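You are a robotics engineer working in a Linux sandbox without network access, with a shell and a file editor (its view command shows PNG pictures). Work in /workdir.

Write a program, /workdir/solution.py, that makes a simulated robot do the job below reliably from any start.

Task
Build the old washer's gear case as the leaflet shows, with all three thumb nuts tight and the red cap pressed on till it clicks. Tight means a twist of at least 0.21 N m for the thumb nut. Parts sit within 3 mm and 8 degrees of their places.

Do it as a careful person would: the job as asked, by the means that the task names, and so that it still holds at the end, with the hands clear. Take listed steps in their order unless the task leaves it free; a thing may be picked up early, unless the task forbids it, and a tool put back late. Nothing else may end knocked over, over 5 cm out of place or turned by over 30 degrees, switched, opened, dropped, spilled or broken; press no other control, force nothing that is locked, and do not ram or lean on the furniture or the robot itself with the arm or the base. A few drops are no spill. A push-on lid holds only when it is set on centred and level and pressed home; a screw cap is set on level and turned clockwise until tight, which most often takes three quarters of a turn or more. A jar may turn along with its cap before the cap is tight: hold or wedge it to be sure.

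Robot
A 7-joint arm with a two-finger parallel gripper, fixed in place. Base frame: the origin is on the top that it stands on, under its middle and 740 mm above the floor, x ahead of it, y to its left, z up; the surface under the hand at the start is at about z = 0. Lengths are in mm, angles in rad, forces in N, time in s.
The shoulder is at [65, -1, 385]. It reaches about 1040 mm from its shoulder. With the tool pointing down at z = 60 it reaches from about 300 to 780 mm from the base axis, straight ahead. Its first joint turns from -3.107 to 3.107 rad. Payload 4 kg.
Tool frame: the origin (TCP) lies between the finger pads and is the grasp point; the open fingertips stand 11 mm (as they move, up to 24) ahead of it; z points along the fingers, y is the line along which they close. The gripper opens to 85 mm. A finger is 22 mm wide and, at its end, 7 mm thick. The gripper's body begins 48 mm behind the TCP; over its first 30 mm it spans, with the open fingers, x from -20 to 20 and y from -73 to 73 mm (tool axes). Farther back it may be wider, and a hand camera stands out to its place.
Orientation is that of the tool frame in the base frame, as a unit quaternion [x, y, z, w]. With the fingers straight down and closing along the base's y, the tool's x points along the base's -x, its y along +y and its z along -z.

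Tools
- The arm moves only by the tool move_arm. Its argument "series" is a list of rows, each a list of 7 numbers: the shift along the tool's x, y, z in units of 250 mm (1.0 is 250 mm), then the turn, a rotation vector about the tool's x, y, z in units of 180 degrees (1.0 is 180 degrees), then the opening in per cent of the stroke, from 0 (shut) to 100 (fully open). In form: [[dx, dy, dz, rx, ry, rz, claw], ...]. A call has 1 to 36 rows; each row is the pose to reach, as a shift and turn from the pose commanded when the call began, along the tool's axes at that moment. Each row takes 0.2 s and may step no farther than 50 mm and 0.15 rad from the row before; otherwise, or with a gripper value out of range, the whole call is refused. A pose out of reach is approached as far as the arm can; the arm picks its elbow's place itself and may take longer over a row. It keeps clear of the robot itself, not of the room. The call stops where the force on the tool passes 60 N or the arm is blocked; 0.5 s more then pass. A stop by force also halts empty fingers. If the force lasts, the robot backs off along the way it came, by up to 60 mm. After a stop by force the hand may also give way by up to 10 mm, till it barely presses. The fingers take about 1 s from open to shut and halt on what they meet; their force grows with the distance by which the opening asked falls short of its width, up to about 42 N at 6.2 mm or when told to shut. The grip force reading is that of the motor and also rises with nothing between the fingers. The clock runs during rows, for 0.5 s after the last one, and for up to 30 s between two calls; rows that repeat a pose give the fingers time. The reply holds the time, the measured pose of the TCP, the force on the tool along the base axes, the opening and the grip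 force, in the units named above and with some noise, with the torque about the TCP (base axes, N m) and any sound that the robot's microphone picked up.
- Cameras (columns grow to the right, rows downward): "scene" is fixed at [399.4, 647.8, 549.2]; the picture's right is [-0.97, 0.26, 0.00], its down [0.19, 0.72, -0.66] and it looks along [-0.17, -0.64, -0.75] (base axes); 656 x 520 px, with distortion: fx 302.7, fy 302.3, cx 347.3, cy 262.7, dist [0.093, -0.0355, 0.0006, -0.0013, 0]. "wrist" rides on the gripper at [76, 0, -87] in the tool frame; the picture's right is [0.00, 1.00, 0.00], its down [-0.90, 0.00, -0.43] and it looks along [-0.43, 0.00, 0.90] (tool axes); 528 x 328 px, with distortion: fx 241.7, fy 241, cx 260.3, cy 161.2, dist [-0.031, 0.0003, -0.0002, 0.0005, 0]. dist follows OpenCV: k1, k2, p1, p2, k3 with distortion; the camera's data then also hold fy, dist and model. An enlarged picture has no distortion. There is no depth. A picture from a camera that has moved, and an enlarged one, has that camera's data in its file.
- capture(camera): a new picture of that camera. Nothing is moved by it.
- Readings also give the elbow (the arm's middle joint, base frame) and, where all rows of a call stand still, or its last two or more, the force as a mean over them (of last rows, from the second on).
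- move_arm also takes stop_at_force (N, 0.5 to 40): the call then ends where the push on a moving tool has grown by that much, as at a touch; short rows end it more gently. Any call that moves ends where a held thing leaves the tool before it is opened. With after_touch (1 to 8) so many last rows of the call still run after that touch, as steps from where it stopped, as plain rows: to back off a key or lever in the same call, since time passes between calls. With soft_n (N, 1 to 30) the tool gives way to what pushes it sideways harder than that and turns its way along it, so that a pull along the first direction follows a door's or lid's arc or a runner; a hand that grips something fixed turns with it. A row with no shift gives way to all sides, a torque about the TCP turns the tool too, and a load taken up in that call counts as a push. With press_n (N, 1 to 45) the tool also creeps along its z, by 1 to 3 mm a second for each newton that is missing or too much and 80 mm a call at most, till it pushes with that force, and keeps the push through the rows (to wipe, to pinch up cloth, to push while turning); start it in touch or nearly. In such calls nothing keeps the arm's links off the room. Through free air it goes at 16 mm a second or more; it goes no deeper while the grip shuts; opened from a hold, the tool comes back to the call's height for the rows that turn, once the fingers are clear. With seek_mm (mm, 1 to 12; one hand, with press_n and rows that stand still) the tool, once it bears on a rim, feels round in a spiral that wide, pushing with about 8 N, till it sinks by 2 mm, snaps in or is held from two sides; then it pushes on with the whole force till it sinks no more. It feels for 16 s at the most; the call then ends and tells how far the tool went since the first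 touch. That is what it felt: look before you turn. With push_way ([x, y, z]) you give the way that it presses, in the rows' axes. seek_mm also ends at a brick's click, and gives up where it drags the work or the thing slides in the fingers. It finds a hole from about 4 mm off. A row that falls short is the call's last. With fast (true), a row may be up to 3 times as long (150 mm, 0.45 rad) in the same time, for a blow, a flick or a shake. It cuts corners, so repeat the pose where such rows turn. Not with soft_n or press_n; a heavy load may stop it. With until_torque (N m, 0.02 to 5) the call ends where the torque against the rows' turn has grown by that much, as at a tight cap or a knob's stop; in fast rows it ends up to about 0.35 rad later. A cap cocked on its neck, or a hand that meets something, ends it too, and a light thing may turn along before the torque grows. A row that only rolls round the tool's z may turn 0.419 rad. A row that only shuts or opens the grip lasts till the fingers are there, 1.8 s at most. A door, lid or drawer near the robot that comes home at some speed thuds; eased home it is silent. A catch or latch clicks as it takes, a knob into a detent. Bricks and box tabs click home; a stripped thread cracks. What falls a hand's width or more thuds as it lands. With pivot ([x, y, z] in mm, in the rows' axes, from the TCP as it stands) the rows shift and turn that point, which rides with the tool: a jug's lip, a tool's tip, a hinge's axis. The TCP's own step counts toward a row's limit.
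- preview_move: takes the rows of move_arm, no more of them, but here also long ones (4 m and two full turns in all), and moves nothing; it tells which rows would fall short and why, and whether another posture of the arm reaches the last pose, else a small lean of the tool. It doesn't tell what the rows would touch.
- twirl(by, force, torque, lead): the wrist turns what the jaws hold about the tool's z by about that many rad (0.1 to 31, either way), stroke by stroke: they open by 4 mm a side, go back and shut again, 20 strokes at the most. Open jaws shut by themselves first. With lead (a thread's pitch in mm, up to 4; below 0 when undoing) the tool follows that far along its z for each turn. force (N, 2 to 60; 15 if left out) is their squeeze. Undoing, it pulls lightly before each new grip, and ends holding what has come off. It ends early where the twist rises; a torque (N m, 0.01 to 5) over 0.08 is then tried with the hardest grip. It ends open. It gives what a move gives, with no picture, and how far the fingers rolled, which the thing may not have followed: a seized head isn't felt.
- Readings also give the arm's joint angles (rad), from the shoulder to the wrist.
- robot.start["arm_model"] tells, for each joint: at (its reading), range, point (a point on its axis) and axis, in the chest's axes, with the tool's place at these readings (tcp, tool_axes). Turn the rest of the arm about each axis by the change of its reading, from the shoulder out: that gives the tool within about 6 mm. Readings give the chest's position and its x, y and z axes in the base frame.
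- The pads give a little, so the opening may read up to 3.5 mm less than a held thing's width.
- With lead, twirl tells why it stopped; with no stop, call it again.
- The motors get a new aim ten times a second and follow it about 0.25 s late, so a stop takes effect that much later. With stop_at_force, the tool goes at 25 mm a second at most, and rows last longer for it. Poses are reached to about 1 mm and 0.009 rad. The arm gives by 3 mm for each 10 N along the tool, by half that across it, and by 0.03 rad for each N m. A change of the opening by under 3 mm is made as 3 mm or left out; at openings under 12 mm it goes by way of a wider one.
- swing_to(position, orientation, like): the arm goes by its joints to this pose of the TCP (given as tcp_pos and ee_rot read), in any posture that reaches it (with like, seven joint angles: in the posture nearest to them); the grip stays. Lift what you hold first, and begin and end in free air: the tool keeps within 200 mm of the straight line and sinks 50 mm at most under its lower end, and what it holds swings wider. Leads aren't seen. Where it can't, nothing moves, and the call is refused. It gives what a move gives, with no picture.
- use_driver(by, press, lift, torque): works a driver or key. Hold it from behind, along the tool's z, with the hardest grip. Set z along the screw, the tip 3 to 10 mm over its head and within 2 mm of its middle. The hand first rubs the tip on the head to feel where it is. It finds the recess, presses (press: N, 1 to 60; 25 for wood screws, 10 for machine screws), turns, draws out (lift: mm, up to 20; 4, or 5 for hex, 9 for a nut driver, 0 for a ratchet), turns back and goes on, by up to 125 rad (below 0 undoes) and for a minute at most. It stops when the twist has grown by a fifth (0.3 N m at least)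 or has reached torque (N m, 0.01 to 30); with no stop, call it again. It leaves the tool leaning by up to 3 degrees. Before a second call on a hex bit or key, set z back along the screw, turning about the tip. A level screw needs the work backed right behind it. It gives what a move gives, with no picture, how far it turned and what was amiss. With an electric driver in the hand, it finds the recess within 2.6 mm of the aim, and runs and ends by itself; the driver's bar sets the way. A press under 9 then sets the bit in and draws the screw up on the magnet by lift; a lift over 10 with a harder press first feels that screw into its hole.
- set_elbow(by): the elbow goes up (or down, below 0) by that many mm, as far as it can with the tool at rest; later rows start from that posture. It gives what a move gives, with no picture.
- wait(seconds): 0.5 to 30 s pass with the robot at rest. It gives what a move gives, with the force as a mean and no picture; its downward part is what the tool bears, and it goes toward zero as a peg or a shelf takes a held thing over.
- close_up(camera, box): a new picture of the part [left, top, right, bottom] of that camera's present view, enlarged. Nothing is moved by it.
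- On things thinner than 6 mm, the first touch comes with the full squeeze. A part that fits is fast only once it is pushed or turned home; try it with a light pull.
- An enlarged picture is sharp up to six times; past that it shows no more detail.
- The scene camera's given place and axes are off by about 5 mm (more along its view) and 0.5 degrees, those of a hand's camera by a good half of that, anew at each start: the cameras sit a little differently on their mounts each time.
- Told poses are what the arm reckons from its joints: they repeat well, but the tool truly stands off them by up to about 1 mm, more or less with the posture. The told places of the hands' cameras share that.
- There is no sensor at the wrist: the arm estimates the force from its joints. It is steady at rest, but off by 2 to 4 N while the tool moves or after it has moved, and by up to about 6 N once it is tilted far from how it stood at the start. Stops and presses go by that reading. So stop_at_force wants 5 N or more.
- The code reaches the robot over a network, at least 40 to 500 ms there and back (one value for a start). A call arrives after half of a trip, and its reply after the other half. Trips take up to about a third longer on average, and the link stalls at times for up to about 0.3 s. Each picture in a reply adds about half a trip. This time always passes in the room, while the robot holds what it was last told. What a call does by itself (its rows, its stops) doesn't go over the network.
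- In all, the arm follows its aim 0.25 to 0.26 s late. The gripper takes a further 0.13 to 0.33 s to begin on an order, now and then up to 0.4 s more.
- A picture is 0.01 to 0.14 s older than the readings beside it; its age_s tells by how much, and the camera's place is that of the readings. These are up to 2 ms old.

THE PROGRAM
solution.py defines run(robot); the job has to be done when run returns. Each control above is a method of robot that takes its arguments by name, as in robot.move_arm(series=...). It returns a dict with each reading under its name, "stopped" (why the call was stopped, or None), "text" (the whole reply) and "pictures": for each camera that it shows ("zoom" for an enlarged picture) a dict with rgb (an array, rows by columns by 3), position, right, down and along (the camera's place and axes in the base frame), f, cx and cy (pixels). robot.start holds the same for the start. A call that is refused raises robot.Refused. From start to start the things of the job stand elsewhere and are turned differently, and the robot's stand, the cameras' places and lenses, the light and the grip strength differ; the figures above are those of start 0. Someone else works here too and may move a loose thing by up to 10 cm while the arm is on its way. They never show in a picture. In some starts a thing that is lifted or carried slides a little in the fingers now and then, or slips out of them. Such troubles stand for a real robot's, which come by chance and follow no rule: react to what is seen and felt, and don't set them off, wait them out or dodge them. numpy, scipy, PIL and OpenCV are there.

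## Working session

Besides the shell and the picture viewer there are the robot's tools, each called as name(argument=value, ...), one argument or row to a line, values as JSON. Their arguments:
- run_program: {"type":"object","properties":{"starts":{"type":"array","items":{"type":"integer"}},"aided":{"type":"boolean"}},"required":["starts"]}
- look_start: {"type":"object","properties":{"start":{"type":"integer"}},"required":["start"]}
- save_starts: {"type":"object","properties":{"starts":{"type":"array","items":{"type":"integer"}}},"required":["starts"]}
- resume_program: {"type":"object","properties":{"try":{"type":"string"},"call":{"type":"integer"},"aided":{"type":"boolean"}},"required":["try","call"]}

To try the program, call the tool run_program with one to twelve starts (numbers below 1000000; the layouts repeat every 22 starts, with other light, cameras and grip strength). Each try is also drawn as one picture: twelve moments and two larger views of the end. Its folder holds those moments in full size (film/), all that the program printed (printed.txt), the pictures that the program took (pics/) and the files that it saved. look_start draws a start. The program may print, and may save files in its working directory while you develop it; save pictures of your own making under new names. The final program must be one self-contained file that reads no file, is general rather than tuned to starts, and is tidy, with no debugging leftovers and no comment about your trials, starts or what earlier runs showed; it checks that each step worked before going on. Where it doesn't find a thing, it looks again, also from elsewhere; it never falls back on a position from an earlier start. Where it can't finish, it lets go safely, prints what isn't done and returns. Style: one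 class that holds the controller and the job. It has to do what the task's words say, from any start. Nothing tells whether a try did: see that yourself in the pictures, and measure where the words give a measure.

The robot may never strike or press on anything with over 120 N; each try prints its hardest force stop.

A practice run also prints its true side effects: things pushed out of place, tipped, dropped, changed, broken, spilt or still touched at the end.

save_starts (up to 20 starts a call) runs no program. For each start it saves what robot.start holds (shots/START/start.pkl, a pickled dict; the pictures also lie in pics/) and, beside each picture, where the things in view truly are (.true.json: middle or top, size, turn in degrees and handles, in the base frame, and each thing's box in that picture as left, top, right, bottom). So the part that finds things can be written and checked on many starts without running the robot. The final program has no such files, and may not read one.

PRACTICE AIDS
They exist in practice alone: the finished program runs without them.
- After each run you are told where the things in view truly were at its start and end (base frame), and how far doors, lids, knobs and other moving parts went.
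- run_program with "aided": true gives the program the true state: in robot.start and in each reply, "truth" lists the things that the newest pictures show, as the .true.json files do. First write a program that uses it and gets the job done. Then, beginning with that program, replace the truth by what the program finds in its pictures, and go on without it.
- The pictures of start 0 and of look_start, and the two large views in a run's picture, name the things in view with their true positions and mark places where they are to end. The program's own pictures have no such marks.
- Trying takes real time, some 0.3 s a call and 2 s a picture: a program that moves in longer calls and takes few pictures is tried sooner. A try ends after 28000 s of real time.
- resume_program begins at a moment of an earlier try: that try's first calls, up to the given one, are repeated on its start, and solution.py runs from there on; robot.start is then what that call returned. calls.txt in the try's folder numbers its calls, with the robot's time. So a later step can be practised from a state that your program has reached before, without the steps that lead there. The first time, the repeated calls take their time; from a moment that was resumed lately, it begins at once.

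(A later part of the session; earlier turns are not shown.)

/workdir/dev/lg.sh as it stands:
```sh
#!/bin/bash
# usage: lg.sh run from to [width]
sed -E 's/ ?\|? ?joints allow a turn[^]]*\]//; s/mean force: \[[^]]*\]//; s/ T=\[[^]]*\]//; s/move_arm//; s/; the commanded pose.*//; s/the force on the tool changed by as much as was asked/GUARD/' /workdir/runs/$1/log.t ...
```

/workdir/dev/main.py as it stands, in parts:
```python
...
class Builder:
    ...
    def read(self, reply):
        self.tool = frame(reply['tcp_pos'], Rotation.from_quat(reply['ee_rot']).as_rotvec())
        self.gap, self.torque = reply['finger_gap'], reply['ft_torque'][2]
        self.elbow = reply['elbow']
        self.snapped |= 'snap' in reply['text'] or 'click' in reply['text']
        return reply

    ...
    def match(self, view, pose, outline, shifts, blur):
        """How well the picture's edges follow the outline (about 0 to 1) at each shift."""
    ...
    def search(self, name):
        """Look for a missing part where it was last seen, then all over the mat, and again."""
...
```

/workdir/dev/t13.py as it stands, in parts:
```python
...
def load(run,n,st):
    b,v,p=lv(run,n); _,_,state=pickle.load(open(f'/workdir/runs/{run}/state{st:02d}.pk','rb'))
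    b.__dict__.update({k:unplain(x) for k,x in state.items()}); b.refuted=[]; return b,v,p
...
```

View /workdir/runs/023_start4422/film.png

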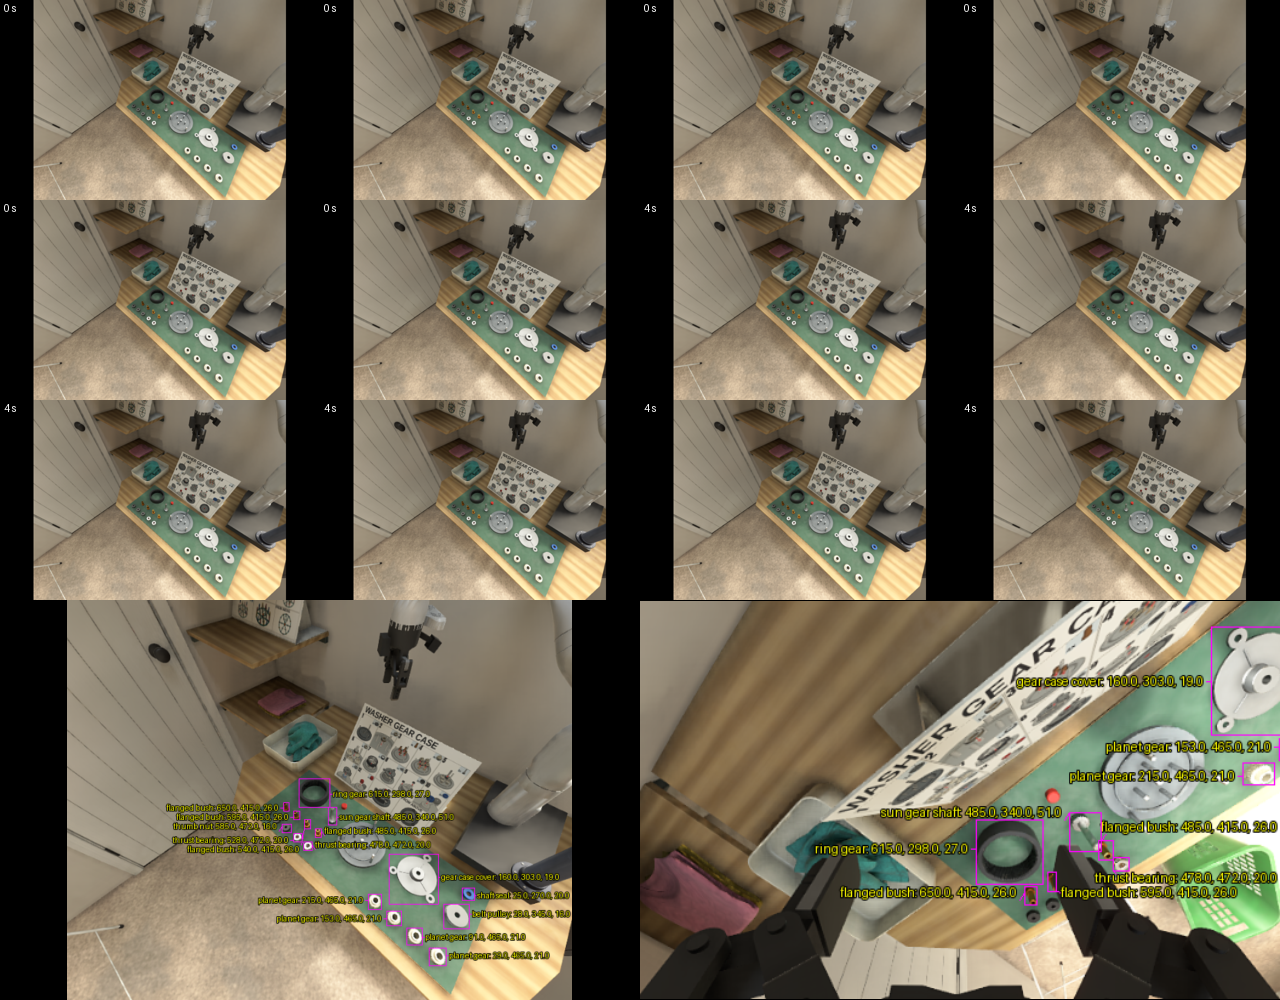

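```bash
cd /workdir; ls runs/023_start4422; cat runs/023_start4422/calls.txt | cut -c1-600; python - <<'E'
import pickle,glob,numpy as np
np.set_printoptions(precision=2,suppress=True,linewidth=200)
from scipy.spatial.transform import Rotation as R
fs=sorted(glob.glob('shots/*/start.pkl'),key=lambda f:int(f.split('/')[1]))
for f in fs:
    s=pickle.load(open(f,'rb')); n=int(f.split('/')[1])
    m=R.from_quat(s['ee_rot']).as_matrix()
    print(n,n%22,np.array(s['tcp_pos']).round(0),'yaw %.2f'%np.arctan2(m[0,1],-m[1,1]),'z',m[:,2],'el',np.array(s['elbow']).round(0),np.array(s['joint angles']))
print(s['arm_model'])
E
```

```text
calls.txt
film
film.png
log.txt
pics
printed.txt
solution.py
start.pk
1 2.6 s move_arm
2 3.5 s move_arm
0 0 [143. 412. 332.] yaw 3.14 z [-0.  0. -1.] el [104. 133. 782.] [ 1.29  0.34 -0.1   1.7   0.04  1.11  1.73]
1 1 [143. 494. 314.] yaw 3.14 z [ 0.  0. -1.] el [107. 208. 748.] [ 1.37  0.53 -0.05  1.45  0.03  1.16  1.72]
2 2 [483. 248. 354.] yaw 3.14 z [ 0.  0. -1.] el [258.  47. 753.] [ 0.26  0.51 -0.43  1.4   0.21  1.27  2.44]
3 3 [ 87. 504. 299.] yaw 3.14 z [ 0.  0. -1.] el [ 93. 220. 742.] [ 1.45  0.56 -0.11  1.46  0.07  1.13  1.57]
4 4 [157. 487. 293.] yaw 3.14 z [ 0.  0. -1.] el [123. 208. 745.] [ 1.3   0.55 -0.11  1.5   0.07  1.1   1.71]
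6 6 [186. 414. 349.] yaw 3.14 z [ 0.  0. -1.] el [114. 133. 781.] [ 1.23  0.35 -0.07  1.62  0.02  1.17  1.84]
7 7 [229. 398. 346.] yaw 3.14 z [ 0.  0. -1.] el [133. 126. 780.] [ 1.08  0.35 -0.12  1.62  0.04  1.17  1.93]
8 8 [239. 488. 295.] yaw 3.14 z [ 0.  0. -1.] el [172. 209. 733.] [ 1.1   0.6  -0.2   1.4   0.12  1.15  1.83]
9 9 [540.  51. 302.] yaw -3.14 z [-0. -0. -1.] el [ 309. -146.  691.] [-0.5   0.77 -1.11  1.51  0.7   1.31  2.45]
10 10 [320. 438. 275.] yaw -3.14 z [ 0.  0. -1.] el [204. 186. 734.] [ 0.93  0.59 -0.16  1.48  0.1   1.07  2.02]
12 12 [416. 350. 323.] yaw 3.14 z [ 0.  0. -1.] el [231. 124. 749.] [ 0.65  0.53 -0.2   1.44  0.11  1.19  2.28]
14 14 [390. 385. 336.] yaw 3.14 z [-0.  0. -1.] el [186. 168. 749.] [ 0.95  0.52  0.15  1.39 -0.08  1.24  2.35]
15 15 [449. 360. 261.] yaw 3.14 z [-0. -0. -1.] el [265. 153. 719.] [ 0.66  0.65 -0.14  1.42  0.09  1.08  2.32]
16 16 [499. 217. 258.] yaw 3.14 z [ 0.  0. -1.] el [305.  27. 726.] [ 0.13  0.63 -0.52  1.57  0.35  1.03  2.39]
17 17 [424. 340. 257.] yaw 3.14 z [ 0.  0. -1.] el [245. 143. 735.] [ 0.68  0.59 -0.1   1.55  0.07  1.    2.33]
18 18 [475. 265. 358.] yaw 3.14 z [ 0.  0. -1.] el [248.  65. 756.] [ 0.36  0.5  -0.33  1.39  0.16  1.28  2.44]
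19 19 [463. 154. 291.] yaw 3.14 z [ 0.  0. -1.] el [264. -39. 751.] [-0.15  0.53 -0.77  1.72  0.41  1.06  2.4 ]
2200 0 [ 79. 470. 315.] yaw 3.14 z [ 0.  0. -1.] el [ 86. 187. 761.] [ 1.46  0.47 -0.1   1.55  0.05  1.12  1.57]
2201 1 [230. 407. 276.] yaw 3.14 z [ 0.  0. -1.] el [150. 160. 763.] [ 1.09  0.45 -0.12  1.72  0.07  0.97  1.91]
2202 2 [326. 434. 294.] yaw 3.14 z [-0. -0. -1.] el [203. 179. 738.] [ 0.92  0.58 -0.16  1.45  0.1   1.13  2.04]
2203 3 [461. 144. 292.] yaw 3.14 z [-0.  0. -1.] el [261. -46. 752.] [-0.19  0.52 -0.78  1.73  0.41  1.06  2.41]
2204 4 [541.  59. 300.] yaw -3.14 z [ 0.  0. -1.] el [ 307. -132.  699.] [-0.46  0.74 -1.05  1.52  0.66  1.26  2.47]
2206 6 [232. 397. 357.] yaw 3.14 z [ 0.  0. -1.] el [132. 122. 781.] [ 1.08  0.34 -0.11  1.6   0.04  1.2   1.94]
2207 7 [288. 461. 317.] yaw 3.14 z [ 0.  0. -1.] el [155. 200. 742.] [ 1.15  0.56  0.07  1.4  -0.04  1.19  2.06]
2208 8 [405. 354. 292.] yaw 3.14 z [ 0.  0. -1.] el [229. 137. 745.] [ 0.7   0.55 -0.14  1.51  0.08  1.09  2.27]
2209 9 [277. 468. 289.] yaw 3.14 z [ 0.  0. -1.] el [180. 201. 734.] [ 1.05  0.59 -0.13  1.43  0.08  1.12  1.94]
2210 10 [273. 477. 303.] yaw 3.14 z [ 0.  0. -1.] el [160. 210. 735.] [ 1.15  0.59  0.    1.39 -0.    1.17  1.99]
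2212 12 [542.  47. 348.] yaw 3.14 z [ 0.  0. -1.] el [ 278. -111.  728.] [-0.44  0.63 -0.93  1.43  0.51  1.33  2.62]
2214 14 [451.  89. 348.] yaw 3.14 z [ 0.  0. -1.] el [ 236. -123.  747.] [-0.56  0.55 -1.2   1.7   0.53  1.27  2.38]
2215 15 [397. 311. 251.] yaw 3.14 z [ 0.  0. -1.] el [233. 120. 749.] [ 0.63  0.53 -0.16  1.7   0.1   0.93  2.31]
2216 16 [553.   9. 322.] yaw 3.14 z [ 0. -0. -1.] el [ 302. -174.  682.] [-0.59  0.8  -1.19  1.44  0.74  1.39  2.53]
2217 17 [205. 503. 270.] yaw 3.14 z [ 0.  0. -1.] el [157. 228. 725.] [ 1.19  0.63 -0.16  1.43  0.11  1.09  1.77]
2218 18 [138. 427. 329.] yaw 3.14 z [ 0.  0. -1.] el [106. 146. 777.] [ 1.3   0.38 -0.12  1.66  0.05  1.11  1.71]
2219 19 [335. 306. 350.] yaw 3.14 z [ 0.  0. -1.] el [156.  81. 786.] [ 0.74  0.3  -0.12  1.68  0.04  1.15  2.27]
2222 0 [388. 381. 262.] yaw 3.14 z [ 0. -0. -1.] el [233. 161. 733.] [ 0.77  0.6  -0.14  1.52  0.09  1.03  2.21]
2223 1 [269. 472. 256.] yaw -3.14 z [ 0.  0. -1.] el [181. 216. 725.] [ 1.08  0.63 -0.11  1.48  0.08  1.03  1.93]
2224 2 [184. 377. 256.] yaw 3.14 z [ 0.  0. -1.] el [138. 145. 772.] [ 1.11  0.41 -0.18  1.9   0.1   0.85  1.8 ]
4400 0 [159. 494. 291.] yaw 3.14 z [ 0.  0. -1.] el [126. 214. 741.] [ 1.3   0.56 -0.12  1.48  0.07  1.1   1.71]
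4401 1 [538.  81. 350.] yaw -3.14 z [ 0. -0. -1.] el [286. -97. 726.] [-0.37  0.64 -0.95  1.42  0.52  1.34  2.54]
4402 2 [167. 428. 305.] yaw 3.14 z [ 0.  0. -1.] el [122. 158. 770.] [ 1.23  0.42 -0.13  1.67  0.06  1.05  1.76]
4403 3 [357. 409. 251.] yaw 3.14 z [ 0.  0. -1.] el [226. 178. 728.] [ 0.84  0.62 -0.16  1.52  0.11  1.01  2.11]
4404 4 [455. 194. 341.] yaw 3.14 z [ 0.  0. -1.] el [240.  -5. 765.] [ 0.01  0.45 -0.65  1.6   0.29  1.19  2.42]
4406 6 [473. 271. 358.] yaw 3.14 z [ 0.  0. -1.] el [247.  71. 755.] [ 0.39  0.5  -0.3   1.38  0.15  1.28  2.44]
4407 7 [541.  50. 354.] yaw 3.14 z [ 0. -0. -1.] el [ 277. -107.  730.] [-0.43  0.62 -0.93  1.41  0.5   1.35  2.62]
4408 8 [485. 238. 325.] yaw -3.14 z [ 0. -0. -1.] el [276.  31. 745.] [ 0.17  0.55 -0.55  1.46  0.3   1.21  2.38]
4409 9 [142. 463. 321.] yaw 3.14 z [ 0.  0. -1.] el [114. 179. 762.] [ 1.3   0.46 -0.13  1.55  0.07  1.14  1.69]
4410 10 [117. 445. 341.] yaw 3.14 z [ 0.  0. -1.] el [ 97. 156. 774.] [ 1.37  0.39 -0.1   1.58  0.04  1.17  1.67]
4412 12 [418. 126. 287.] yaw -3.14 z [ 0.  0. -1.] el [226. -56. 768.] [-0.28  0.44 -0.84  1.89  0.39  0.99  2.41]
4414 14 [418. 156. 320.] yaw 3.14 z [ 0.  0. -1.] el [213. -33. 775.] [-0.16  0.39 -0.78  1.8   0.31  1.08  2.42]
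4415 15 [344. 242. 346.] yaw 3.14 z [ 0.  0. -1.] el [145.  42. 795.] [ 0.52  0.23 -0.23  1.81  0.06  1.11  2.38]
4416 16 [ 31. 476. 300.] yaw 3.14 z [ 0.  0. -1.] el [ 74. 200. 755.] [ 1.53  0.5  -0.15  1.56  0.08  1.09  1.44]
4417 17 [496.  62. 350.] yaw 3.14 z [ 0.  0. -1.] el [ 248. -112.  745.] [-0.5   0.56 -1.02  1.57  0.49  1.28  2.55]
4418 18 [551. 112. 283.] yaw 3.14 z [ 0.  0. -1.] el [335. -97. 689.] [-0.31  0.78 -0.98  1.47  0.66  1.25  2.39]
4419 19 [279. 366. 339.] yaw -3.14 z [ 0.  0. -1.] el [145. 114. 781.] [ 0.97  0.34 -0.08  1.66  0.03  1.13  2.09]
4422 0 [544. -12. 297.] yaw 3.14 z [ 0.  0. -1.] el [ 280. -150.  711.] [-0.57  0.7  -0.94  1.52  0.58  1.22  2.68]
4423 1 [484. 165. 264.] yaw 3.14 z [ 0.  0. -1.] el [290. -20. 737.] [-0.06  0.59 -0.66  1.68  0.41  1.01  2.4 ]
4424 2 [ 45. 465. 252.] yaw 3.14 z [ 0.  0. -1.] el [ 82. 214. 747.] [ 1.5   0.54 -0.16  1.67  0.1   0.94  1.45]
{'at': [1.49575, 0.53809, -0.15656, 1.67115, 0.09931, 0.94056, 1.45246], 'range': [[-3.05433, 3.05433], [-2.19911, 2.19911], [-3.05433, 3.05433], [0.03491, 2.53073], [-3.05433, 3.05433], [-2.04204, 2.04204], [-3.05433, 3.05433]], 'point': [[60.0, 0.0, -128.3], [65.4, -0.4, 0.0], [79.8, 106.6, 180.7], [81.6, 213.7, 361.9], [55.4, 380.5, 239.5], [45.1, 465.5, 177.0], [45.0, 465.4, 9.6]], 'axis': [[0.0, 0.0, 1.0], [-0.9972, 0.0751, 0.0], [-0.0385, -0.511, -0.8587], [-0.995, -0.0594, 0.0799], [0.0953, -0.802, 0.5897], [-0.993, -0.1181, -0.0001], [-0.0002, 0.0005, 1.0]], 'slides': [False, False, False, False, False, False, False], 'tcp': [45.0, 465.3, -132.5], 'tool_axes': [[-1.0, -0.0001, -0.0002], [-0.0001, 1.0, -0.0005], [0.0002, -0.0005, -1.0]]}
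```

```bash
cd /workdir; for s in 4400 2216 4418; do echo "=== $s"; grep -n "passed its limit\|force.*limit" runs/023_start$s/log.txt | cut -c1-300; done; grep -h "leant" runs/0*/log.txt | cut -c1-250 | head; for d in runs/023_*; do echo $d; cat $d/printed.txt | cut -c1-200; done
```

```text
=== 4400
378:#242 t=338 r=12 move_arm[2] press<install  p=[383.1, 346.7, 82.2] F=[2.2, -0.3, 0.8] T=[-0.07, 0.26, 0.11] gap=12.2 gf=0.2 j7=0.51 stops so far: 1, the hardest at 66 N | stopped in row 2: the force on the tool passed its limit at 66 N (the readings are from after the stop); the commanded pose is
379:  !! press: Setback stopped in row 2: the force on the tool passed its limit at 66 N (the readings are from after the stop); the commanded pose is now the measured one
=== 2216
324:#211 t=352 r=9 move_arm[2] press<install  p=[319.5, 345.4, 90.1] F=[0.5, -1.4, -0.4] T=[0.23, 0.16, 0.14] gap=4.0 gf=0.0 j7=0.08 stops so far: 1, the hardest at 60 N | stopped in row 2: the force on the tool passed its limit at 60 N (the readings are from after the stop); the commanded pose is n
325:  !! press: Setback stopped in row 2: the force on the tool passed its limit at 60 N (the readings are from after the stop); the commanded pose is now the measured one
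=== 4418
361:#227 t=367 r=11 move_arm[2] press<install  p=[352.3, 315.5, 82.3] F=[-1.3, -0.5, 5.7] T=[-0.1, -0.2, -0.02] gap=16.6 gf=0.0 j7=0.18 stops so far: 1, the hardest at 112 N | stopped in row 2: the force on the tool passed its limit at 112 N (the readings are from after the stop); the commanded pose
362:  !! press: Setback stopped in row 2: the force on the tool passed its limit at 112 N (the readings are from after the stop); the commanded pose is now the measured one
#67 t=138 r=8 move_arm[22] travel<_drops  p=[248.8, 271.7, 128.4] F=[-2.3, 2.6, -0.6] T=[-0.28, -0.27, 0.05] gap=22.0 gf=42.1 j7=1.78 the upper arm leant on something, up to 30 N | stops so far: 1 | stopped in row 22: the arm was blocked (upper arm o
#136 t=257 r=8 move_arm[22] travel<_drops  p=[440.5, 260.6, 132.0] F=[-0.6, -1.0, 0.1] T=[-0.13, -0.03, -0.14] gap=26.1 gf=30.7 j7=2.26 the forearm leant on something, up to 35 N | stops so far: 1 | stopped in row 22: the arm was blocked; the command
#137 t=262 r=4 move_arm[22] travel<locate  p=[584.0, 471.7, 83.0] F=[1.1, -0.3, 0.4] T=[0.08, 0.14, -0.16] gap=34.6 gf=0.0 j7=0.90 the forearm leant on something, up to 4 N | stops so far: 1
#241 t=815 r=5 move_arm[19] set_down<_sd {'stop_at_force': 8} p=[243.2, 452.5, 122.3] F=[0.2, 0.8, -1.8] T=[0.15, -0.34, 0.17] gap=11.6 gf=41.9 j7=1.69 the upper arm leant on something, up to 66 N | hardest press of base, trunk or arm so far: 66 N | 
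#246 t=828 r=6 move_arm[19] set_down<_sd {'stop_at_force': 8} p=[235.5, 421.1, 83.4] F=[1.0, -0.3, 4.4] T=[0.03, -0.41, 0.11] gap=11.6 gf=41.3 j7=1.53 the upper arm leant on something, up to 5 N | hardest press of base, trunk or arm so far: 66 N | st
#1 t=3 r=2 move_arm[22] survey<_survey2  p=[511.4, 53.8, 367.7] F=[0.9, 0.9, 0.6] T=[-0.18, 0.06, -0.01] gap=85.0 gf=0.1 j7=3.06 the upper arm leant on something, up to 38 N | stops so far: 1 | stopped in row 10: the arm was blocked; the commanded po
#2 t=4 r=1 move_arm[1] finish<run  p=[511.2, 56.8, 373.8] F=[0.5, -0.2, -0.2] T=[-0.07, 0.1, -0.11] gap=85.0 gf=0.1 j7=3.06 the upper arm leant on something, up to 43 N | hardest press of base, trunk or arm so far: 43 N | stops so far: 1
runs/023_start2209
bearing: stopped in row 1: the held thing left the tool; the commanded pose is now the measured one
bush: the fingers closed on nothing
planet: stopped in row 1: the held thing left the tool; the commanded pose is now the measured one
The gear case is built: the thumb nuts are tight and the cap has clicked.
runs/023_start2216
bearing: stopped in row 1: the held thing left the tool; the commanded pose is now the measured one
planet: stopped in row 2: the force on the tool passed its limit at 60 N (the readings are from after the stop); the commanded pose is now the measured one
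bearing: stopped in row 1: the held thing left the tool; the commanded pose is now the measured one
seal: stopped in row 1: the held thing left the tool; the commanded pose is now the measured one
The gear case is built: the thumb nuts are tight and the cap has clicked.
runs/023_start2217
bearing: stopped in row 1: the held thing left the tool; the commanded pose is now the measured one
planet: stopped in row 1: the held thing left the tool; the commanded pose is now the measured one
The gear case is built: the thumb nuts are tight and the cap has clicked.
runs/023_start2222
seal: stopped in row 1: the held thing left the tool; the commanded pose is now the measured one
The gear case is built: the thumb nuts are tight and the cap has clicked.
runs/023_start4400
bearing: stopped in row 1: the held thing left the tool; the commanded pose is now the measured one
bush: stopped in row 5: the held thing left the tool; the commanded pose is now the measured one
planet: stopped in row 1: the held thing left the tool; the commanded pose is now the measured one
planet: stopped in row 2: the force on the tool passed its limit at 66 N (the readings are from after the stop); the commanded pose is now the measured one
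seal: stopped in row 1: the held thing left the tool; the commanded pose is now the measured one
The gear case is built: the thumb nuts are tight and the cap has clicked.
runs/023_start4406
bearing: stopped in row 1: the held thing left the tool; the commanded pose is now the measured one
planet: stopped in row 1: the held thing left the tool; the commanded pose is now the measured one
planet: stopped in row 1: the held thing left the tool; the commanded pose is now the measured one
The gear case is built: the thumb nuts are tight and the cap has clicked.
runs/023_start4412
bearing: stopped in row 1: the held thing left the tool; the commanded pose is now the measured one
planet: stopped in row 1: the held thing left the tool; the commanded pose is now the measured one
bearing: stopped in row 1: the held thing left the tool; the commanded pose is now the measured one
bearing: stopped in row 1: the held thing left the tool; the commanded pose is now the measured one
seal: stopped in row 1: the held thing left the tool; the commanded pose is now the measured one
The gear case is built: the thumb nuts are tight and the cap has clicked.
runs/023_start4418
bearing: stopped in row 1: the held thing left the tool; the commanded pose is now the measured one
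bush: stopped in row 5: the held thing left the tool; the commanded pose is now the measured one
planet: stopped in row 2: the force on the tool passed its limit at 112 N (the readings are from after the stop); the commanded pose is now the measured one
bearing: stopped in row 1: the held thing left the tool; the commanded pose is now the measured one
nut: stopped in row 5: the held thing left the tool; the commanded pose is now the measured one
pulley: stopped in row 7: the held thing left the tool; the commanded pose is now the measured one
pulley: it was not seen in the hand
pulley: it is no longer where it was
The gear case is built: the thumb nuts are tight and the cap has clicked.
runs/023_start4422
Not finished: stopped in row 10: the arm was blocked; the commanded pose is now the measured one. Still to be fitted: 2 bearing, 4 bush, 4 planet, 1 sun, 1 ring, 1 cover, 3 nut, 1 seal, 1 pulley, 1 ca
runs/023_start4424
bearing: stopped in row 1: the held thing left the tool; the commanded pose is now the measured one
bearing: stopped in row 1: the held thing left the tool; the commanded pose is now the measured one
pulley: stopped in row 4: the held thing left the tool; the commanded pose is now the measured one
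pulley: it was not seen in the hand
pulley: it is no longer where it was
The gear case is built: the thumb nuts are tight and the cap has clicked.
```

```bash
cd /workdir; dev/lg.sh 023_start4418 212 245 260; echo; echo ======; dev/lg.sh 023_start4400 226 256 260
```

```text
#212 t=348 r=1 [1] start_on<put_on  p=[350.1, 313.3, 101.7] F=[-0.5, 0.4, 0.5] gap=22.0 gf=34.0 j7=0.20 
#213 t=349 r=4 [3] start_on<put_on  p=[350.5, 313.4, 95.4] F=[0.6, -0.9, 0.9] gap=22.0 gf=33.5 j7=0.19 
  -> start_on True
#214 t=350 r=10 [6] slide_down<put_on {'stop_at_force': 12} p=[350.5, 313.4, 95.3] F=[0.8, -1.6, 0.4] gap=22.0 gf=33.6 j7=0.20 stopped in row 3: GUARD
  -> slide_down False
#215 t=351 r=8 [1] release<let_go  p=[350.6, 313.4, 95.3] F=[0.7, -1.5, 0.4] gap=22.0 gf=33.8 j7=0.20 
#216 t=353 r=9 [1] grip<release  p=[350.6, 313.4, 95.3] F=[1.0, -1.4, 0.3] gap=28.1 gf=0.0 j7=0.20 
#217 t=354 r=2 [1] let_go<put_on  p=[350.0, 312.5, 128.8] F=[-2.1, -0.7, 0.3] gap=28.1 gf=0.2 j7=0.23 
  -> put_on None
#218 t=355 r=1 [3] travel<height_on  p=[350.2, 314.0, 128.6] F=[-0.6, -0.5, 1.1] gap=28.1 gf=0.1 j7=0.23 
   fit height_on planet [352.02, 311.49, 49.52] axis [0.022, -0.026] head 0.0 score 0.37 tint [0.93, 0.39] d=[1.9, -2.2, 17.8]
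  -> height_on 17.84008133192367
#220 t=357 r=1 [3] travel<poise  p=[350.3, 313.9, 128.7] F=[-0.6, -0.5, 1.0] gap=28.1 gf=0.1 j7=0.23 
#221 t=358 r=1 [1] grip<poise  p=[350.3, 313.9, 128.6] F=[-0.8, -0.4, 1.1] gap=14.8 gf=0.1 j7=0.23 
#222 t=359 r=1 [1] poise<press  p=[350.3, 313.3, 102.4] F=[-0.2, 0.0, 0.2] gap=14.8 gf=0.0 j7=0.20 
#223 t=360 r=6 [3] press<install  p=[350.0, 313.7, 91.5] F=[0.1, 0.7, 2.6] gap=14.8 gf=0.1 j7=0.18 
#224 t=362 r=6 [3] press<install  p=[350.8, 314.1, 88.7] F=[-3.2, -3.4, 18.3] gap=15.1 gf=1.4 j7=0.18 
#225 t=364 r=11 [2] press<install  p=[351.6, 314.4, 87.8] F=[-2.8, -5.7, 33.7] gap=20.5 gf=3.9 j7=0.18 
#226 t=366 r=12 [2] press<install  p=[351.3, 314.4, 85.8] F=[-5.8, -7.6, 41.6] gap=29.9 gf=10.6 j7=0.18 
#227 t=367 r=11 [2] press<install  p=[352.3, 315.5, 82.3] F=[-1.3, -0.5, 5.7] gap=16.6 gf=0.0 j7=0.18 stops so far: 1, the hardest at 112 N | stopped in row 2: the force on the tool passed its limit at 112 N (the readings are from after the stop)
  !! press: Setback stopped in row 2: the force on the tool passed its limit at 112 N (the readings are from after the stop)
#228 t=369 r=7 [2] withdraw<regroup  p=[352.1, 315.5, 128.4] F=[-0.1, 0.1, 1.1] gap=14.8 gf=0.2 j7=0.23 stops so far: 1, the hardest at 112 N
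#229 t=370 r=1 [3] travel<height_on  p=[350.4, 313.7, 119.0] F=[-0.9, 2.1, 1.2] gap=14.8 gf=0.1 j7=0.23 stops so far: 1, the hardest at 112 N
   fit height_on planet [351.18, 313.75, 31.64] axis [-0.002, 0.019] head 0.0 score 0.47 tint [0.79, 0.38] d=[1.0, 0.1, -0.0]
  -> height_on -0.04603737819486753
== install 10 sun at call 230 t=370 real=717
#231 t=373 r=2 [7] travel<locate  p=[485.5, 338.1, 128.7] F=[-0.8, -1.2, 0.2] gap=29.9 gf=0.1 j7=0.51 stops so far: 1, the hardest at 112 N
   fit recognise sun [485.22, 340.6, 8.82] axis [0.0, 0.0] head 0.0 score 0.44 tint [0.82, 0.0] d=[0.3, 1.7, 1.1]
  -> locate sun 485,339,8 0.58 => sun 485,340,8 0.40
#233 t=375 r=1 [3] travel<pick  p=[485.2, 339.7, 129.0] F=[-1.4, -0.6, 0.3] gap=22.0 gf=0.1 j7=0.50 stops so far: 1, the hardest at 112 N
#234 t=377 r=2 [8] pick<install {'stop_at_force': 10} p=[485.2, 340.6, 89.2] F=[-0.5, 0.2, 1.0] gap=22.0 gf=0.2 j7=0.48 stops so far: 1, the hardest at 112 N
#235 t=379 r=6 [1] grip<pick  p=[485.4, 340.6, 89.4] F=[-0.7, 0.1, 1.1] gap=11.9 gf=33.3 j7=0.47 stops so far: 1, the hardest at 112 N
  -> pick None
#236 t=381 r=7 [8] travel<sight  p=[349.6, 331.8, 176.2] F=[-0.3, -1.2, 0.1] gap=11.9 gf=33.6 j7=0.27 stops so far: 1, the hardest at 112 N
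   fit measure_held sun [349.85, 331.21, 94.98] axis [0.0, 0.001] head -0.0 score 0.44 tint [1.0, 0.77] d=[0.3, -0.1, 0.5]
   fit measure_held sun [350.06, 329.88, 83.41] axis [-0.001, -0.13] head -0.0 score 0.34 tint [1.0, 0.77] d=[0.7, 26.3, -18.1]
   fit sight post tip [350.5, 345.36, 36.68] axis [0.0, 0.0] head 0.0 score 0.82 tint [1.0, 1.0] d=[0.4, 0.2, 0.0]
  -> sight None
#238 t=383 r=2 [1] start_on<put_on  p=[350.0, 347.2, 176.5] F=[-0.4, 0.2, -1.4] gap=11.9 gf=33.6 j7=0.26 stops so far: 1, the hardest at 112 N
#239 t=386 r=3 [10] start_on<put_on {'stop_at_force': 10} p=[350.5, 345.9, 131.0] F=[-1.5, 0.5, 1.8] gap=11.9 gf=33.9 j7=0.21 stops so far: 1, the hardest at 112 N
#240 t=387 r=1 [1] start_on<put_on  p=[350.3, 346.1, 126.2] F=[-0.5, 0.0, 1.0] gap=11.9 gf=33.7 j7=0.21 stops so far: 1, the hardest at 112 N
#241 t=388 r=3 [3] start_on<put_on  p=[350.2, 345.7, 119.3] F=[1.7, 0.1, -1.3] gap=11.9 gf=34.0 j7=0.20 stops so far: 1, the hardest at 112 N
  -> start_on True
#242 t=389 r=5 [3] slide_down<put_on {'stop_at_force': 12} p=[350.6, 346.1, 113.1] F=[0.2, 1.1, 2.7] gap=11.9 gf=33.5 j7=0.20 stops so far: 1, the hardest at 112 N
  -> slide_down True
#243 t=390 r=6 [1] release<let_go  p=[350.6, 345.8, 113.2] F=[0.3, 2.1, 1.5] gap=11.9 gf=34.0 j7=0.20 stops so far: 1, the hardest at 112 N
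#244 t=392 r=10 [1] grip<release  p=[350.6, 345.7, 113.0] F=[0.6, 1.5, -0.9] gap=18.0 gf=0.2 j7=0.20 stops so far: 1, the hardest at 112 N
#245 t=393 r=1 [1] let_go<put_on  p=[350.5, 345.2, 152.9] F=[-2.0, 0.0, 1.6] gap=18.0 gf=0.1 j7=0.24 stops so far: 1, the hardest at 112 N
  -> put_on None

======
#226 t=320 r=1 [1] start_on<put_on  p=[381.7, 345.9, 100.9] F=[-1.0, 1.3, 1.9] gap=22.0 gf=35.0 j7=0.52 
#227 t=321 r=5 [3] start_on<put_on  p=[382.2, 346.2, 97.2] F=[-0.5, 0.3, 8.4] gap=22.0 gf=34.8 j7=0.51 
  -> start_on True
#228 t=322 r=10 [6] slide_down<put_on {'stop_at_force': 12} p=[382.8, 345.5, 95.6] F=[-0.6, 0.5, 0.9] gap=22.0 gf=34.5 j7=0.52 stopped in row 3: GUARD
#229 t=323 r=9 [7] slide_down<put_on {'stop_at_force': 12} p=[382.2, 346.1, 95.1] F=[0.3, 0.0, 3.2] gap=22.0 gf=34.4 j7=0.51 stopped in row 4: GUARD
#230 t=324 r=11 [7] slide_down<put_on {'stop_at_force': 12} p=[382.2, 346.2, 95.1] F=[0.0, 0.3, 3.3] gap=22.0 gf=34.2 j7=0.51 stopped in row 3: GUARD
  -> slide_down False
#231 t=325 r=6 [1] release<let_go  p=[382.2, 346.2, 95.1] F=[0.0, 0.4, 3.4] gap=22.0 gf=34.6 j7=0.51 
#232 t=327 r=8 [1] grip<release  p=[382.1, 345.2, 94.6] F=[0.1, -0.3, 1.0] gap=28.1 gf=0.0 j7=0.52 
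#233 t=328 r=1 [1] let_go<put_on  p=[381.7, 344.9, 128.2] F=[0.2, 1.1, 1.4] gap=28.1 gf=0.1 j7=0.53 
  -> put_on None
#234 t=329 r=1 [3] travel<height_on  p=[382.0, 345.2, 128.2] F=[-1.0, 1.6, 0.3] gap=28.1 gf=0.3 j7=0.53 
   fit height_on planet [381.7, 342.24, 49.87] axis [-0.013, -0.04] head -0.0 score 0.35 tint [0.76, 0.21] d=[-0.2, -2.8, 18.4]
  -> height_on 18.385921251557598
#236 t=330 r=1 [3] travel<poise  p=[382.0, 345.2, 128.3] F=[-1.1, 1.5, 0.4] gap=28.1 gf=0.0 j7=0.53 
#237 t=332 r=1 [1] grip<poise  p=[382.0, 345.3, 128.2] F=[-0.6, 1.3, 2.1] gap=14.8 gf=0.1 j7=0.52 
#238 t=332 r=1 [1] poise<press  p=[381.9, 345.4, 103.0] F=[-0.7, 0.7, 1.6] gap=14.8 gf=0.1 j7=0.51 
#239 t=334 r=6 [3] press<install  p=[381.7, 344.1, 91.6] F=[-0.7, 1.1, 0.3] gap=14.8 gf=0.1 j7=0.51 
#240 t=335 r=7 [3] press<install  p=[383.0, 345.7, 88.5] F=[-3.0, -2.4, 18.0] gap=15.2 gf=0.7 j7=0.50 
#241 t=336 r=8 [3] press<install  p=[383.3, 345.7, 88.2] F=[-5.0, -5.8, 33.9] gap=15.6 gf=2.4 j7=0.51 
#242 t=338 r=12 [2] press<install  p=[383.1, 346.7, 82.2] F=[2.2, -0.3, 0.8] gap=12.2 gf=0.2 j7=0.51 stops so far: 1, the hardest at 66 N | stopped in row 2: the force on the tool passed its limit at 66 N (the readings are from after the stop)
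  !! press: Setback stopped in row 2: the force on the tool passed its limit at 66 N (the readings are from after the stop)
#243 t=338 r=4 [2] withdraw<regroup  p=[382.8, 346.4, 129.2] F=[2.1, 2.4, 0.9] gap=15.2 gf=0.0 j7=0.53 stops so far: 1, the hardest at 66 N
#244 t=340 r=1 [3] travel<height_on  p=[382.4, 345.4, 128.6] F=[-0.2, 2.2, 1.7] gap=15.2 gf=0.1 j7=0.52 stops so far: 1, the hardest at 66 N
   fit height_on planet [381.86, 346.29, 32.35] axis [0.007, -0.002] head 0.0 score 0.46 tint [0.66, 0.19] d=[0.0, 1.2, 0.9]
  -> height_on 0.8699767273704708
== install 10 sun at call 245 t=340 real=697
#246 t=342 r=1 [6] travel<locate  p=[483.9, 339.3, 128.7] F=[-0.3, 2.1, 1.4] gap=30.0 gf=0.1 j7=0.69 stops so far: 1, the hardest at 66 N
   fit recognise sun [485.13, 342.54, 12.78] axis [0.0, 0.0] head 0.0 score 0.35 tint [0.82, 0.04] d=[1.3, 2.4, 5.3]
  -> locate sun 484,340,7 0.51 => sun 485,342,8 0.43
#248 t=346 r=2 [3] travel<pick  p=[485.0, 339.8, 129.8] F=[-0.2, -0.2, 0.3] gap=22.0 gf=0.0 j7=0.72 stops so far: 1, the hardest at 66 N
#249 t=348 r=2 [9] pick<install {'stop_at_force': 10} p=[484.8, 339.9, 89.2] F=[0.6, 1.3, 2.8] gap=22.0 gf=0.1 j7=0.72 stops so far: 1, the hardest at 66 N
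#250 t=349 r=5 [1] grip<pick  p=[484.9, 339.9, 89.5] F=[0.7, 1.3, 3.0] gap=12.2 gf=35.1 j7=0.72 stops so far: 1, the hardest at 66 N
  -> pick None
#251 t=351 r=5 [8] travel<sight  p=[350.3, 329.6, 176.1] F=[0.6, -1.0, -1.6] gap=12.2 gf=35.4 j7=0.52 stops so far: 1, the hardest at 66 N
   fit measure_held sun [350.41, 329.47, 93.75] axis [0.001, 0.001] head 0.3 score 0.44 tint [0.99, 0.8] d=[0.2, -0.1, -0.7]
   fit measure_held sun [350.43, 328.32, 93.51] axis [0.001, 0.013] head 0.3 score 0.44 tint [0.99, 0.87] d=[0.2, 26.4, -8.1]
   fit sight post tip [350.36, 345.47, 36.48] axis [0.0, 0.0] head 0.0 score 0.87 tint [1.0, 1.0] d=[-0.0, 0.3, 0.0]
  -> sight None
#253 t=353 r=2 [1] start_on<put_on  p=[350.6, 345.5, 176.6] F=[-1.0, 1.7, 0.1] gap=12.2 gf=34.8 j7=0.50 stops so far: 1, the hardest at 66 N
#254 t=355 r=3 [9] start_on<put_on {'stop_at_force': 10} p=[349.9, 344.9, 131.7] F=[-1.0, -0.7, 2.0] gap=12.2 gf=34.5 j7=0.47 stops so far: 1, the hardest at 66 N
#255 t=356 r=3 [1] start_on<put_on  p=[350.3, 345.3, 129.0] F=[-0.7, 0.6, 7.5] gap=12.2 gf=35.0 j7=0.47 stops so far: 1, the hardest at 66 N
#256 t=357 r=11 [3] start_on<put_on  p=[350.6, 349.2, 127.6] F=[-3.1, 2.4, 15.4] gap=12.2 gf=34.7 j7=0.47 stops so far: 1, the hardest at 66 N
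  -> start_on False
```

```bash
cd /workdir; dev/lg.sh 023_start2216 196 226 260
```

```text
#196 t=331 r=1 [1] start_on<put_on  p=[318.7, 345.2, 100.8] F=[1.1, -0.6, 1.7] gap=22.0 gf=36.3 j7=0.08 
#197 t=333 r=4 [3] start_on<put_on  p=[318.0, 347.0, 97.6] F=[-0.1, -1.9, 7.8] gap=22.0 gf=36.0 j7=0.07 
  -> start_on True
#198 t=334 r=7 [6] slide_down<put_on {'stop_at_force': 12} p=[318.2, 346.6, 96.4] F=[0.3, -1.3, 0.7] gap=22.0 gf=35.4 j7=0.08 stopped in row 3: GUARD
#199 t=336 r=8 [7] slide_down<put_on {'stop_at_force': 12} p=[318.5, 347.1, 94.5] F=[1.1, -0.2, 1.6] gap=22.0 gf=36.0 j7=0.07 stopped in row 4: GUARD
#200 t=337 r=8 [6] slide_down<put_on {'stop_at_force': 12} p=[318.4, 347.1, 94.5] F=[1.1, -0.9, 0.7] gap=22.0 gf=35.6 j7=0.08 stopped in row 3: GUARD
  -> slide_down False
#201 t=338 r=6 [1] release<let_go  p=[318.6, 346.5, 94.4] F=[1.0, -0.2, 1.0] gap=22.0 gf=35.7 j7=0.08 
#202 t=340 r=9 [1] grip<release  p=[318.5, 346.6, 94.4] F=[0.5, -1.3, 0.0] gap=27.9 gf=0.0 j7=0.08 
#203 t=341 r=2 [1] let_go<put_on  p=[318.0, 345.8, 117.2] F=[0.1, 0.5, -1.5] gap=27.9 gf=0.0 j7=0.10 
  -> put_on None
#204 t=342 r=1 [3] travel<height_on  p=[319.3, 345.9, 119.6] F=[1.0, 0.1, -0.3] gap=27.9 gf=0.1 j7=0.10 
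   fit height_on planet [316.58, 348.8, 42.98] axis [0.0, -0.009] head 0.0 score 0.20 tint [0.54, 0.54] d=[-1.9, 3.3, 11.5]
   fit height_on planet [317.73, 345.26, 51.05] axis [-0.091, 0.097] head 0.3 score 0.44 tint [0.81, 0.18] d=[-0.8, -0.2, 19.6]
  -> height_on 20.782945567354613
#206 t=345 r=2 [3] travel<poise  p=[317.9, 346.0, 116.8] F=[2.0, -1.3, -0.2] gap=27.9 gf=0.0 j7=0.10 
#207 t=346 r=1 [1] grip<poise  p=[317.8, 345.8, 116.7] F=[2.0, -1.3, -0.1] gap=14.8 gf=0.2 j7=0.10 
#208 t=348 r=1 [1] poise<press  p=[318.4, 344.9, 105.6] F=[0.3, 0.4, 2.6] gap=14.8 gf=0.0 j7=0.09 
#209 t=349 r=5 [3] press<install  p=[318.9, 344.8, 99.0] F=[-0.6, -4.3, 11.3] gap=15.2 gf=0.3 j7=0.08 
#210 t=350 r=8 [2] press<install  p=[319.1, 345.1, 97.9] F=[-1.8, -5.6, 22.1] gap=15.6 gf=2.3 j7=0.08 
#211 t=352 r=9 [2] press<install  p=[319.5, 345.4, 90.1] F=[0.5, -1.4, -0.4] gap=4.0 gf=0.0 j7=0.08 stops so far: 1, the hardest at 60 N | stopped in row 2: the force on the tool passed its limit at 60 N (the readings are from after the stop)
  !! press: Setback stopped in row 2: the force on the tool passed its limit at 60 N (the readings are from after the stop)
#212 t=353 r=6 [1] withdraw<regroup  p=[319.8, 344.8, 118.3] F=[1.1, -0.7, 0.0] gap=14.8 gf=0.1 j7=0.10 stops so far: 1, the hardest at 60 N
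#213 t=354 r=9 [3] travel<height_on  p=[319.1, 345.6, 119.3] F=[1.2, -0.8, -1.0] gap=14.8 gf=0.0 j7=0.10 stops so far: 1, the hardest at 60 N
   fit height_on planet [318.5, 345.45, 34.52] axis [-0.008, 0.026] head 0.0 score 0.45 tint [0.75, 0.14] d=[-0.0, -0.0, 3.0]
  -> height_on 3.032136227531449
#215 t=357 r=12 [7] travel<poise  p=[318.6, 345.5, 117.8] F=[1.0, -1.4, -0.3] gap=14.8 gf=0.1 j7=0.51 stops so far: 1, the hardest at 60 N
#216 t=358 r=1 [1] grip<poise  p=[318.6, 345.6, 118.0] F=[0.8, -1.5, -0.2] gap=14.8 gf=0.0 j7=0.51 stops so far: 1, the hardest at 60 N
#217 t=360 r=1 [1] poise<press  p=[318.7, 345.4, 88.6] F=[1.1, -1.0, -0.1] gap=14.8 gf=0.1 j7=0.47 stops so far: 1, the hardest at 60 N
#218 t=361 r=4 [3] press<install  p=[319.1, 345.3, 81.8] F=[-0.6, -2.7, 10.4] gap=15.2 gf=0.5 j7=0.46 stops so far: 1, the hardest at 60 N
#219 t=362 r=9 [2] press<install  p=[319.3, 345.6, 81.5] F=[-1.4, -5.9, 24.1] gap=15.6 gf=2.7 j7=0.46 stops so far: 1, the hardest at 60 N
#220 t=363 r=8 [1] release<press  p=[319.0, 345.5, 81.9] F=[1.4, -2.3, 4.6] gap=15.2 gf=0.2 j7=0.46 stops so far: 1, the hardest at 60 N
#221 t=365 r=11 [1] grip<release  p=[319.0, 345.5, 81.1] F=[1.4, -1.0, 1.3] gap=21.3 gf=0.0 j7=0.46 stops so far: 1, the hardest at 60 N
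#222 t=366 r=5 [1] withdraw<press  p=[318.5, 346.0, 118.6] F=[1.2, -0.9, -2.0] gap=21.3 gf=0.1 j7=0.51 stops so far: 1, the hardest at 60 N
  -> press True
#223 t=367 r=1 [3] travel<height_on  p=[318.4, 345.9, 119.4] F=[0.9, -0.6, -0.7] gap=21.3 gf=0.1 j7=0.51 stops so far: 1, the hardest at 60 N
   fit height_on planet [318.39, 346.03, 32.15] axis [-0.005, 0.003] head 0.0 score 0.48 tint [0.85, 0.43] d=[-0.1, 0.6, 0.7]
  -> height_on 0.6622175325311339
== install 9 planet at call 224 t=367 real=757
#225 t=372 r=3 [13] travel<locate  p=[27.7, 463.1, 81.7] F=[0.9, -0.9, 0.1] gap=40.1 gf=0.1 j7=-0.53 stops so far: 1, the hardest at 60 N
   fit recognise planet [28.55, 464.95, 8.25] axis [0.0, 0.0] head 0.0 score 0.48 tint [0.59, 0.0] d=[0.6, 1.6, 0.8]
  -> locate planet 28,463,7 0.45 => planet 29,465,7 0.38
```

```bash
cd /workdir; cat > /tmp/p.py <<'E'
import re,sys,glob
kind=sys.argv[1]
for d in sorted(sum([glob.glob(f'runs/{r}_start*') for r in sys.argv[2:]],[])):
    try: L=open(d+'/log.txt').read().split('\n')
    except: continue
    cur=None
    for l in L+['== end']:
        if l.startswith('== '):
            if cur and cur[0]==kind: print(d[5:],' '.join(cur[1]))
            m=re.match(r'== install (\d+) (\w+) at call (\d+)',l); cur=(m.group(2),['@'+m.group(3)]) if m else None; continue
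        if not cur: continue
        o=cur[1]
        m=re.match(r'#(\d+) .*move_arm\[(\d+)\] (\w+)<.*p=\[(.*?)\] F=\[(.*?)\] T=.*gap=([\d.]+)',l)
        if m:
            z=float(m.group(4).split(',')[2]); F=float(m.group(5).split(',')[2])
            if m.group(3)=='start_on' and m.group(2)=='3' and 'stop_at' not in l: o.append(f'S{z:.1f}/{F:.0f}')
            if m.group(3)=='slide_down': o.append(f'd{z:.1f}')
            if m.group(3)=='press': o.append(f'p{z:.0f}/{F:.0f}'+('!'+re.search(r'limit at (\d+)',l).group(1) if 'passed its limit' in l else '')+('L' if 'left the tool' in l else ''))
        m=re.match(r'\s+fit measure_held .*axis \[(.*?)\] .*d=\[(.*?)\]',l)
        if m and not any(x.startswith('ax') for x in o[-1:]): o.append('ax'+m.group(1).replace(' ',''))
        m=re.match(r'\s+-> height_on (\S+)',l)
        if m: o.append('H'+m.group(1)[:4])
E
python /tmp/p.py planet 016 017 018 020 023 | cut -c1-230
```

```text
020_start0 @87 ax0.001,0.002 S97.7/5 d94.3 d76.5 H-0.2
020_start1 @102 ax0.432,0.766 S95.9/1 d95.5 d94.8 d82.6 d82.6 H8.55 p89/14 p89/23 p88/32 p82/26 p82/46 H0.03
020_start14 @130 ax0.001,0.004 S94.9/2 d94.8 H18.6 p92/1 p82/1 p81/30 p81/40 H0.24
020_start14 @158 ax0.003,0.014 S94.9/0 d79.6 d79.6 H2.88 p82/11 p81/24 H-0.1
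020_start14 @186 ax-0.001,-0.004 S94.4/3 d94.0 d94.0 H21.1 p94/2 p88/13 p88/36 p88/46 p81/34 p79/46 H0.41
020_start14 @217 ax0.0,0.008 S94.9/1 d94.9 H19.2 p93/0 p82/-1 p81/29 p81/37 H0.66
020_start15 @127 ax-0.003,0.013 S95.1/0 d94.3 d94.0 d73.2 H0.33
020_start15 @146 ax-0.003,0.0 S93.2/0 d72.7 H-0.2
020_start15 @163 ax0.006,-0.001 S95.0/2 d94.6 d94.6 H14.4 p87/-0 p82/12 p82/32 H-0.2
020_start15 @197 ax0.001,0.015 S94.5/1 d73.0 H0.32
020_start16 @127 ax-0.002,0.018 S95.5/2 d94.1 d73.4 H0.12
020_start16 @145 ax0.003,0.008 S95.1/2 d94.2 d76.2 d76.1 H0.28
020_start16 @164 ax-0.0,0.015 S94.8/1 d73.3 H0.31
020_start16 @181 ax-0.0,0.004 S94.6/1 d80.3 d80.0 d80.0 H2.95 p82/12 p82/25 H-0.2
020_start2 @93 ax-0.003,0.008 S95.7/1 d73.8 H-0.6
020_start4 @172 ax0.003,0.011 S94.4/2 d93.6 d72.6 H-0.4
020_start8 @104 ax0.704,0.71 S98.8/9 ax-0.003,0.014 S98.7/6 d98.2 d81.3 d81.3 H2.42 p82/12 p82/22 H0.51
023_start2209 @136 ax-0.001,-0.008 S94.9/1 d73.0 H0.02
023_start2209 @153 ax-0.0,-0.003 S95.1/2 d94.8 d94.8 H17.9 p91/-0 p82/4 p82/31 p81/37 p81/42 H-0.6
023_start2209 @184 ax-0.001,-0.008 S94.7/2 d94.7 H17.4 p92/0 p82/3 p82/35 p82/41 H-0.7
023_start2209 @213 ax-0.001,-0.008 S95.1/1 d94.7 d74.3 H0.34
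023_start2216 @128 ax-0.001,-0.002 S95.4/1 d95.4 H19.7 p93/-0 p88/15 p82/18 p82/40 H0.54
023_start2216 @157 ax-0.001,0.007 S95.5/4 d95.0 d95.0 H18.4 p93/1 p82/2 p81/34 H0.38
023_start2216 @186 ax-0.003,0.004 S97.6/8 d96.4 d94.5 d94.5 H20.7 p99/11 p98/22 p90/-0!60 H3.03 p82/10 p82/24 H0.66
023_start2216 @224 ax0.003,-0.001 S97.6/5 d97.2 d96.8 d80.3 d80.3 H2.60 p82/14 p82/25 H0.32
023_start2217 @127 ax-0.001,0.005 S94.3/3 d94.0 H18.8 p92/0 p89/16 p82/20 p82/42 H-0.5
023_start2217 @155 ax-0.004,-0.001 S94.0/4 d72.2 H-0.9
023_start2217 @172 ax0.001,0.011 S97.2/5 d95.9 d72.9 H-0.0
023_start2217 @190 ax0.001,0.005 S94.7/3 d94.0 d72.6 H-0.7
023_start2222 @118 ax0.001,0.013 S94.5/-0 d94.2 d93.4 d79.0 d78.6 d72.1 H-0.1
023_start2222 @139 ax-0.0,0.003 S94.3/-0 d73.1 H0.22
023_start2222 @156 ax-0.0,0.013 S95.5/3 d73.8 H0.46
023_start2222 @173 ax0.0,0.009 S95.1/0 d94.7 d94.6 H19.3 p94/3 p84/-0 p82/30 p81/42 H-1.7
023_start4400 @139 ax0.003,0.007 S94.7/3 d73.7 H0.51
023_start4400 @156 ax-0.004,0.008 S95.3/2 d94.8 d94.7 H19.5 p93/2 p88/14 p88/36 p88/44 p88/50 p88/50 H3.77 p82/11 p81/18 p82/41 H0.75
023_start4400 @198 ax-0.001,0.007 S94.6/-0 d80.5 d73.5 H0.65
023_start4400 @216 ax-0.0,0.013 S97.2/8 d95.6 d95.1 d95.1 H18.3 p92/0 p88/18 p88/34 p82/1!66 H0.86
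023_start4406 @128 ax0.0,0.007 S97.0/5 d93.7 d73.2 H0.61
023_start4406 @146 ax0.004,0.019 S95.1/2 d94.6 d94.6 H18.7 p93/0 p89/16 p88/33 p88/44 p82/3L H0.92
023_start4406 @175 ax0.0,0.008 S95.1/4 d94.6 d94.6 H21.1 p100/11 p99/21 p99/32 p97/37 p97/48 p96/47 H18.3 p92/0 p82/2 p82/35 H0.85
023_start4406 @217 ax-0.001,0.007 S95.2/2 d94.8 d94.8 H15.5 p90/0 p82/7 p82/29 p82/38 H0.47
023_start4412 @128 ax-0.0,0.017 S97.3/3 d73.4 H-0.8
023_start4412 @145 ax-0.004,0.009 S97.2/2 d96.9 d96.7 H19.2 p95/3 p89/10 p88/33 p88/42 p82/34 p82/49 H-0.0
023_start4412 @176 ax-0.004,0.008 S95.9/-1 d95.0 d94.3 d75.9 d75.8 H-0.2
023_start4412 @196 ax-0.003,0.006 S94.8/-1 d94.7 H17.9 p93/2 p82/1 p82/33 p82/40 H0.34
023_start4418 @139 ax0.0,0.016 S96.1/1 d74.3 H0.08
023_start4418 @156 ax0.0,0.015 S95.5/1 d95.3 H20.1 p94/2 p83/0 p82/32 p82/41 H-0.0
023_start4418 @185 ax-0.0,0.016 S94.9/1 d73.2 H-0.0
023_start4418 @202 ax0.001,0.006 S95.4/1 d95.3 H17.8 p92/3 p89/18 p88/34 p86/42 p82/6!112 H-0.0
023_start4424 @128 ax-0.0,0.007 S95.5/3 d95.5 H19.8 p94/-0 p82/1 p82/31 p81/39 H-0.0
023_start4424 @157 ax0.006,0.01 S93.0/2 d72.4 H-0.1
023_start4424 @174 ax0.0,-0.001 S95.7/2 d73.8 H-0.1
023_start4424 @191 ax0.003,0.016 S94.8/3 d73.0 H0.63
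```

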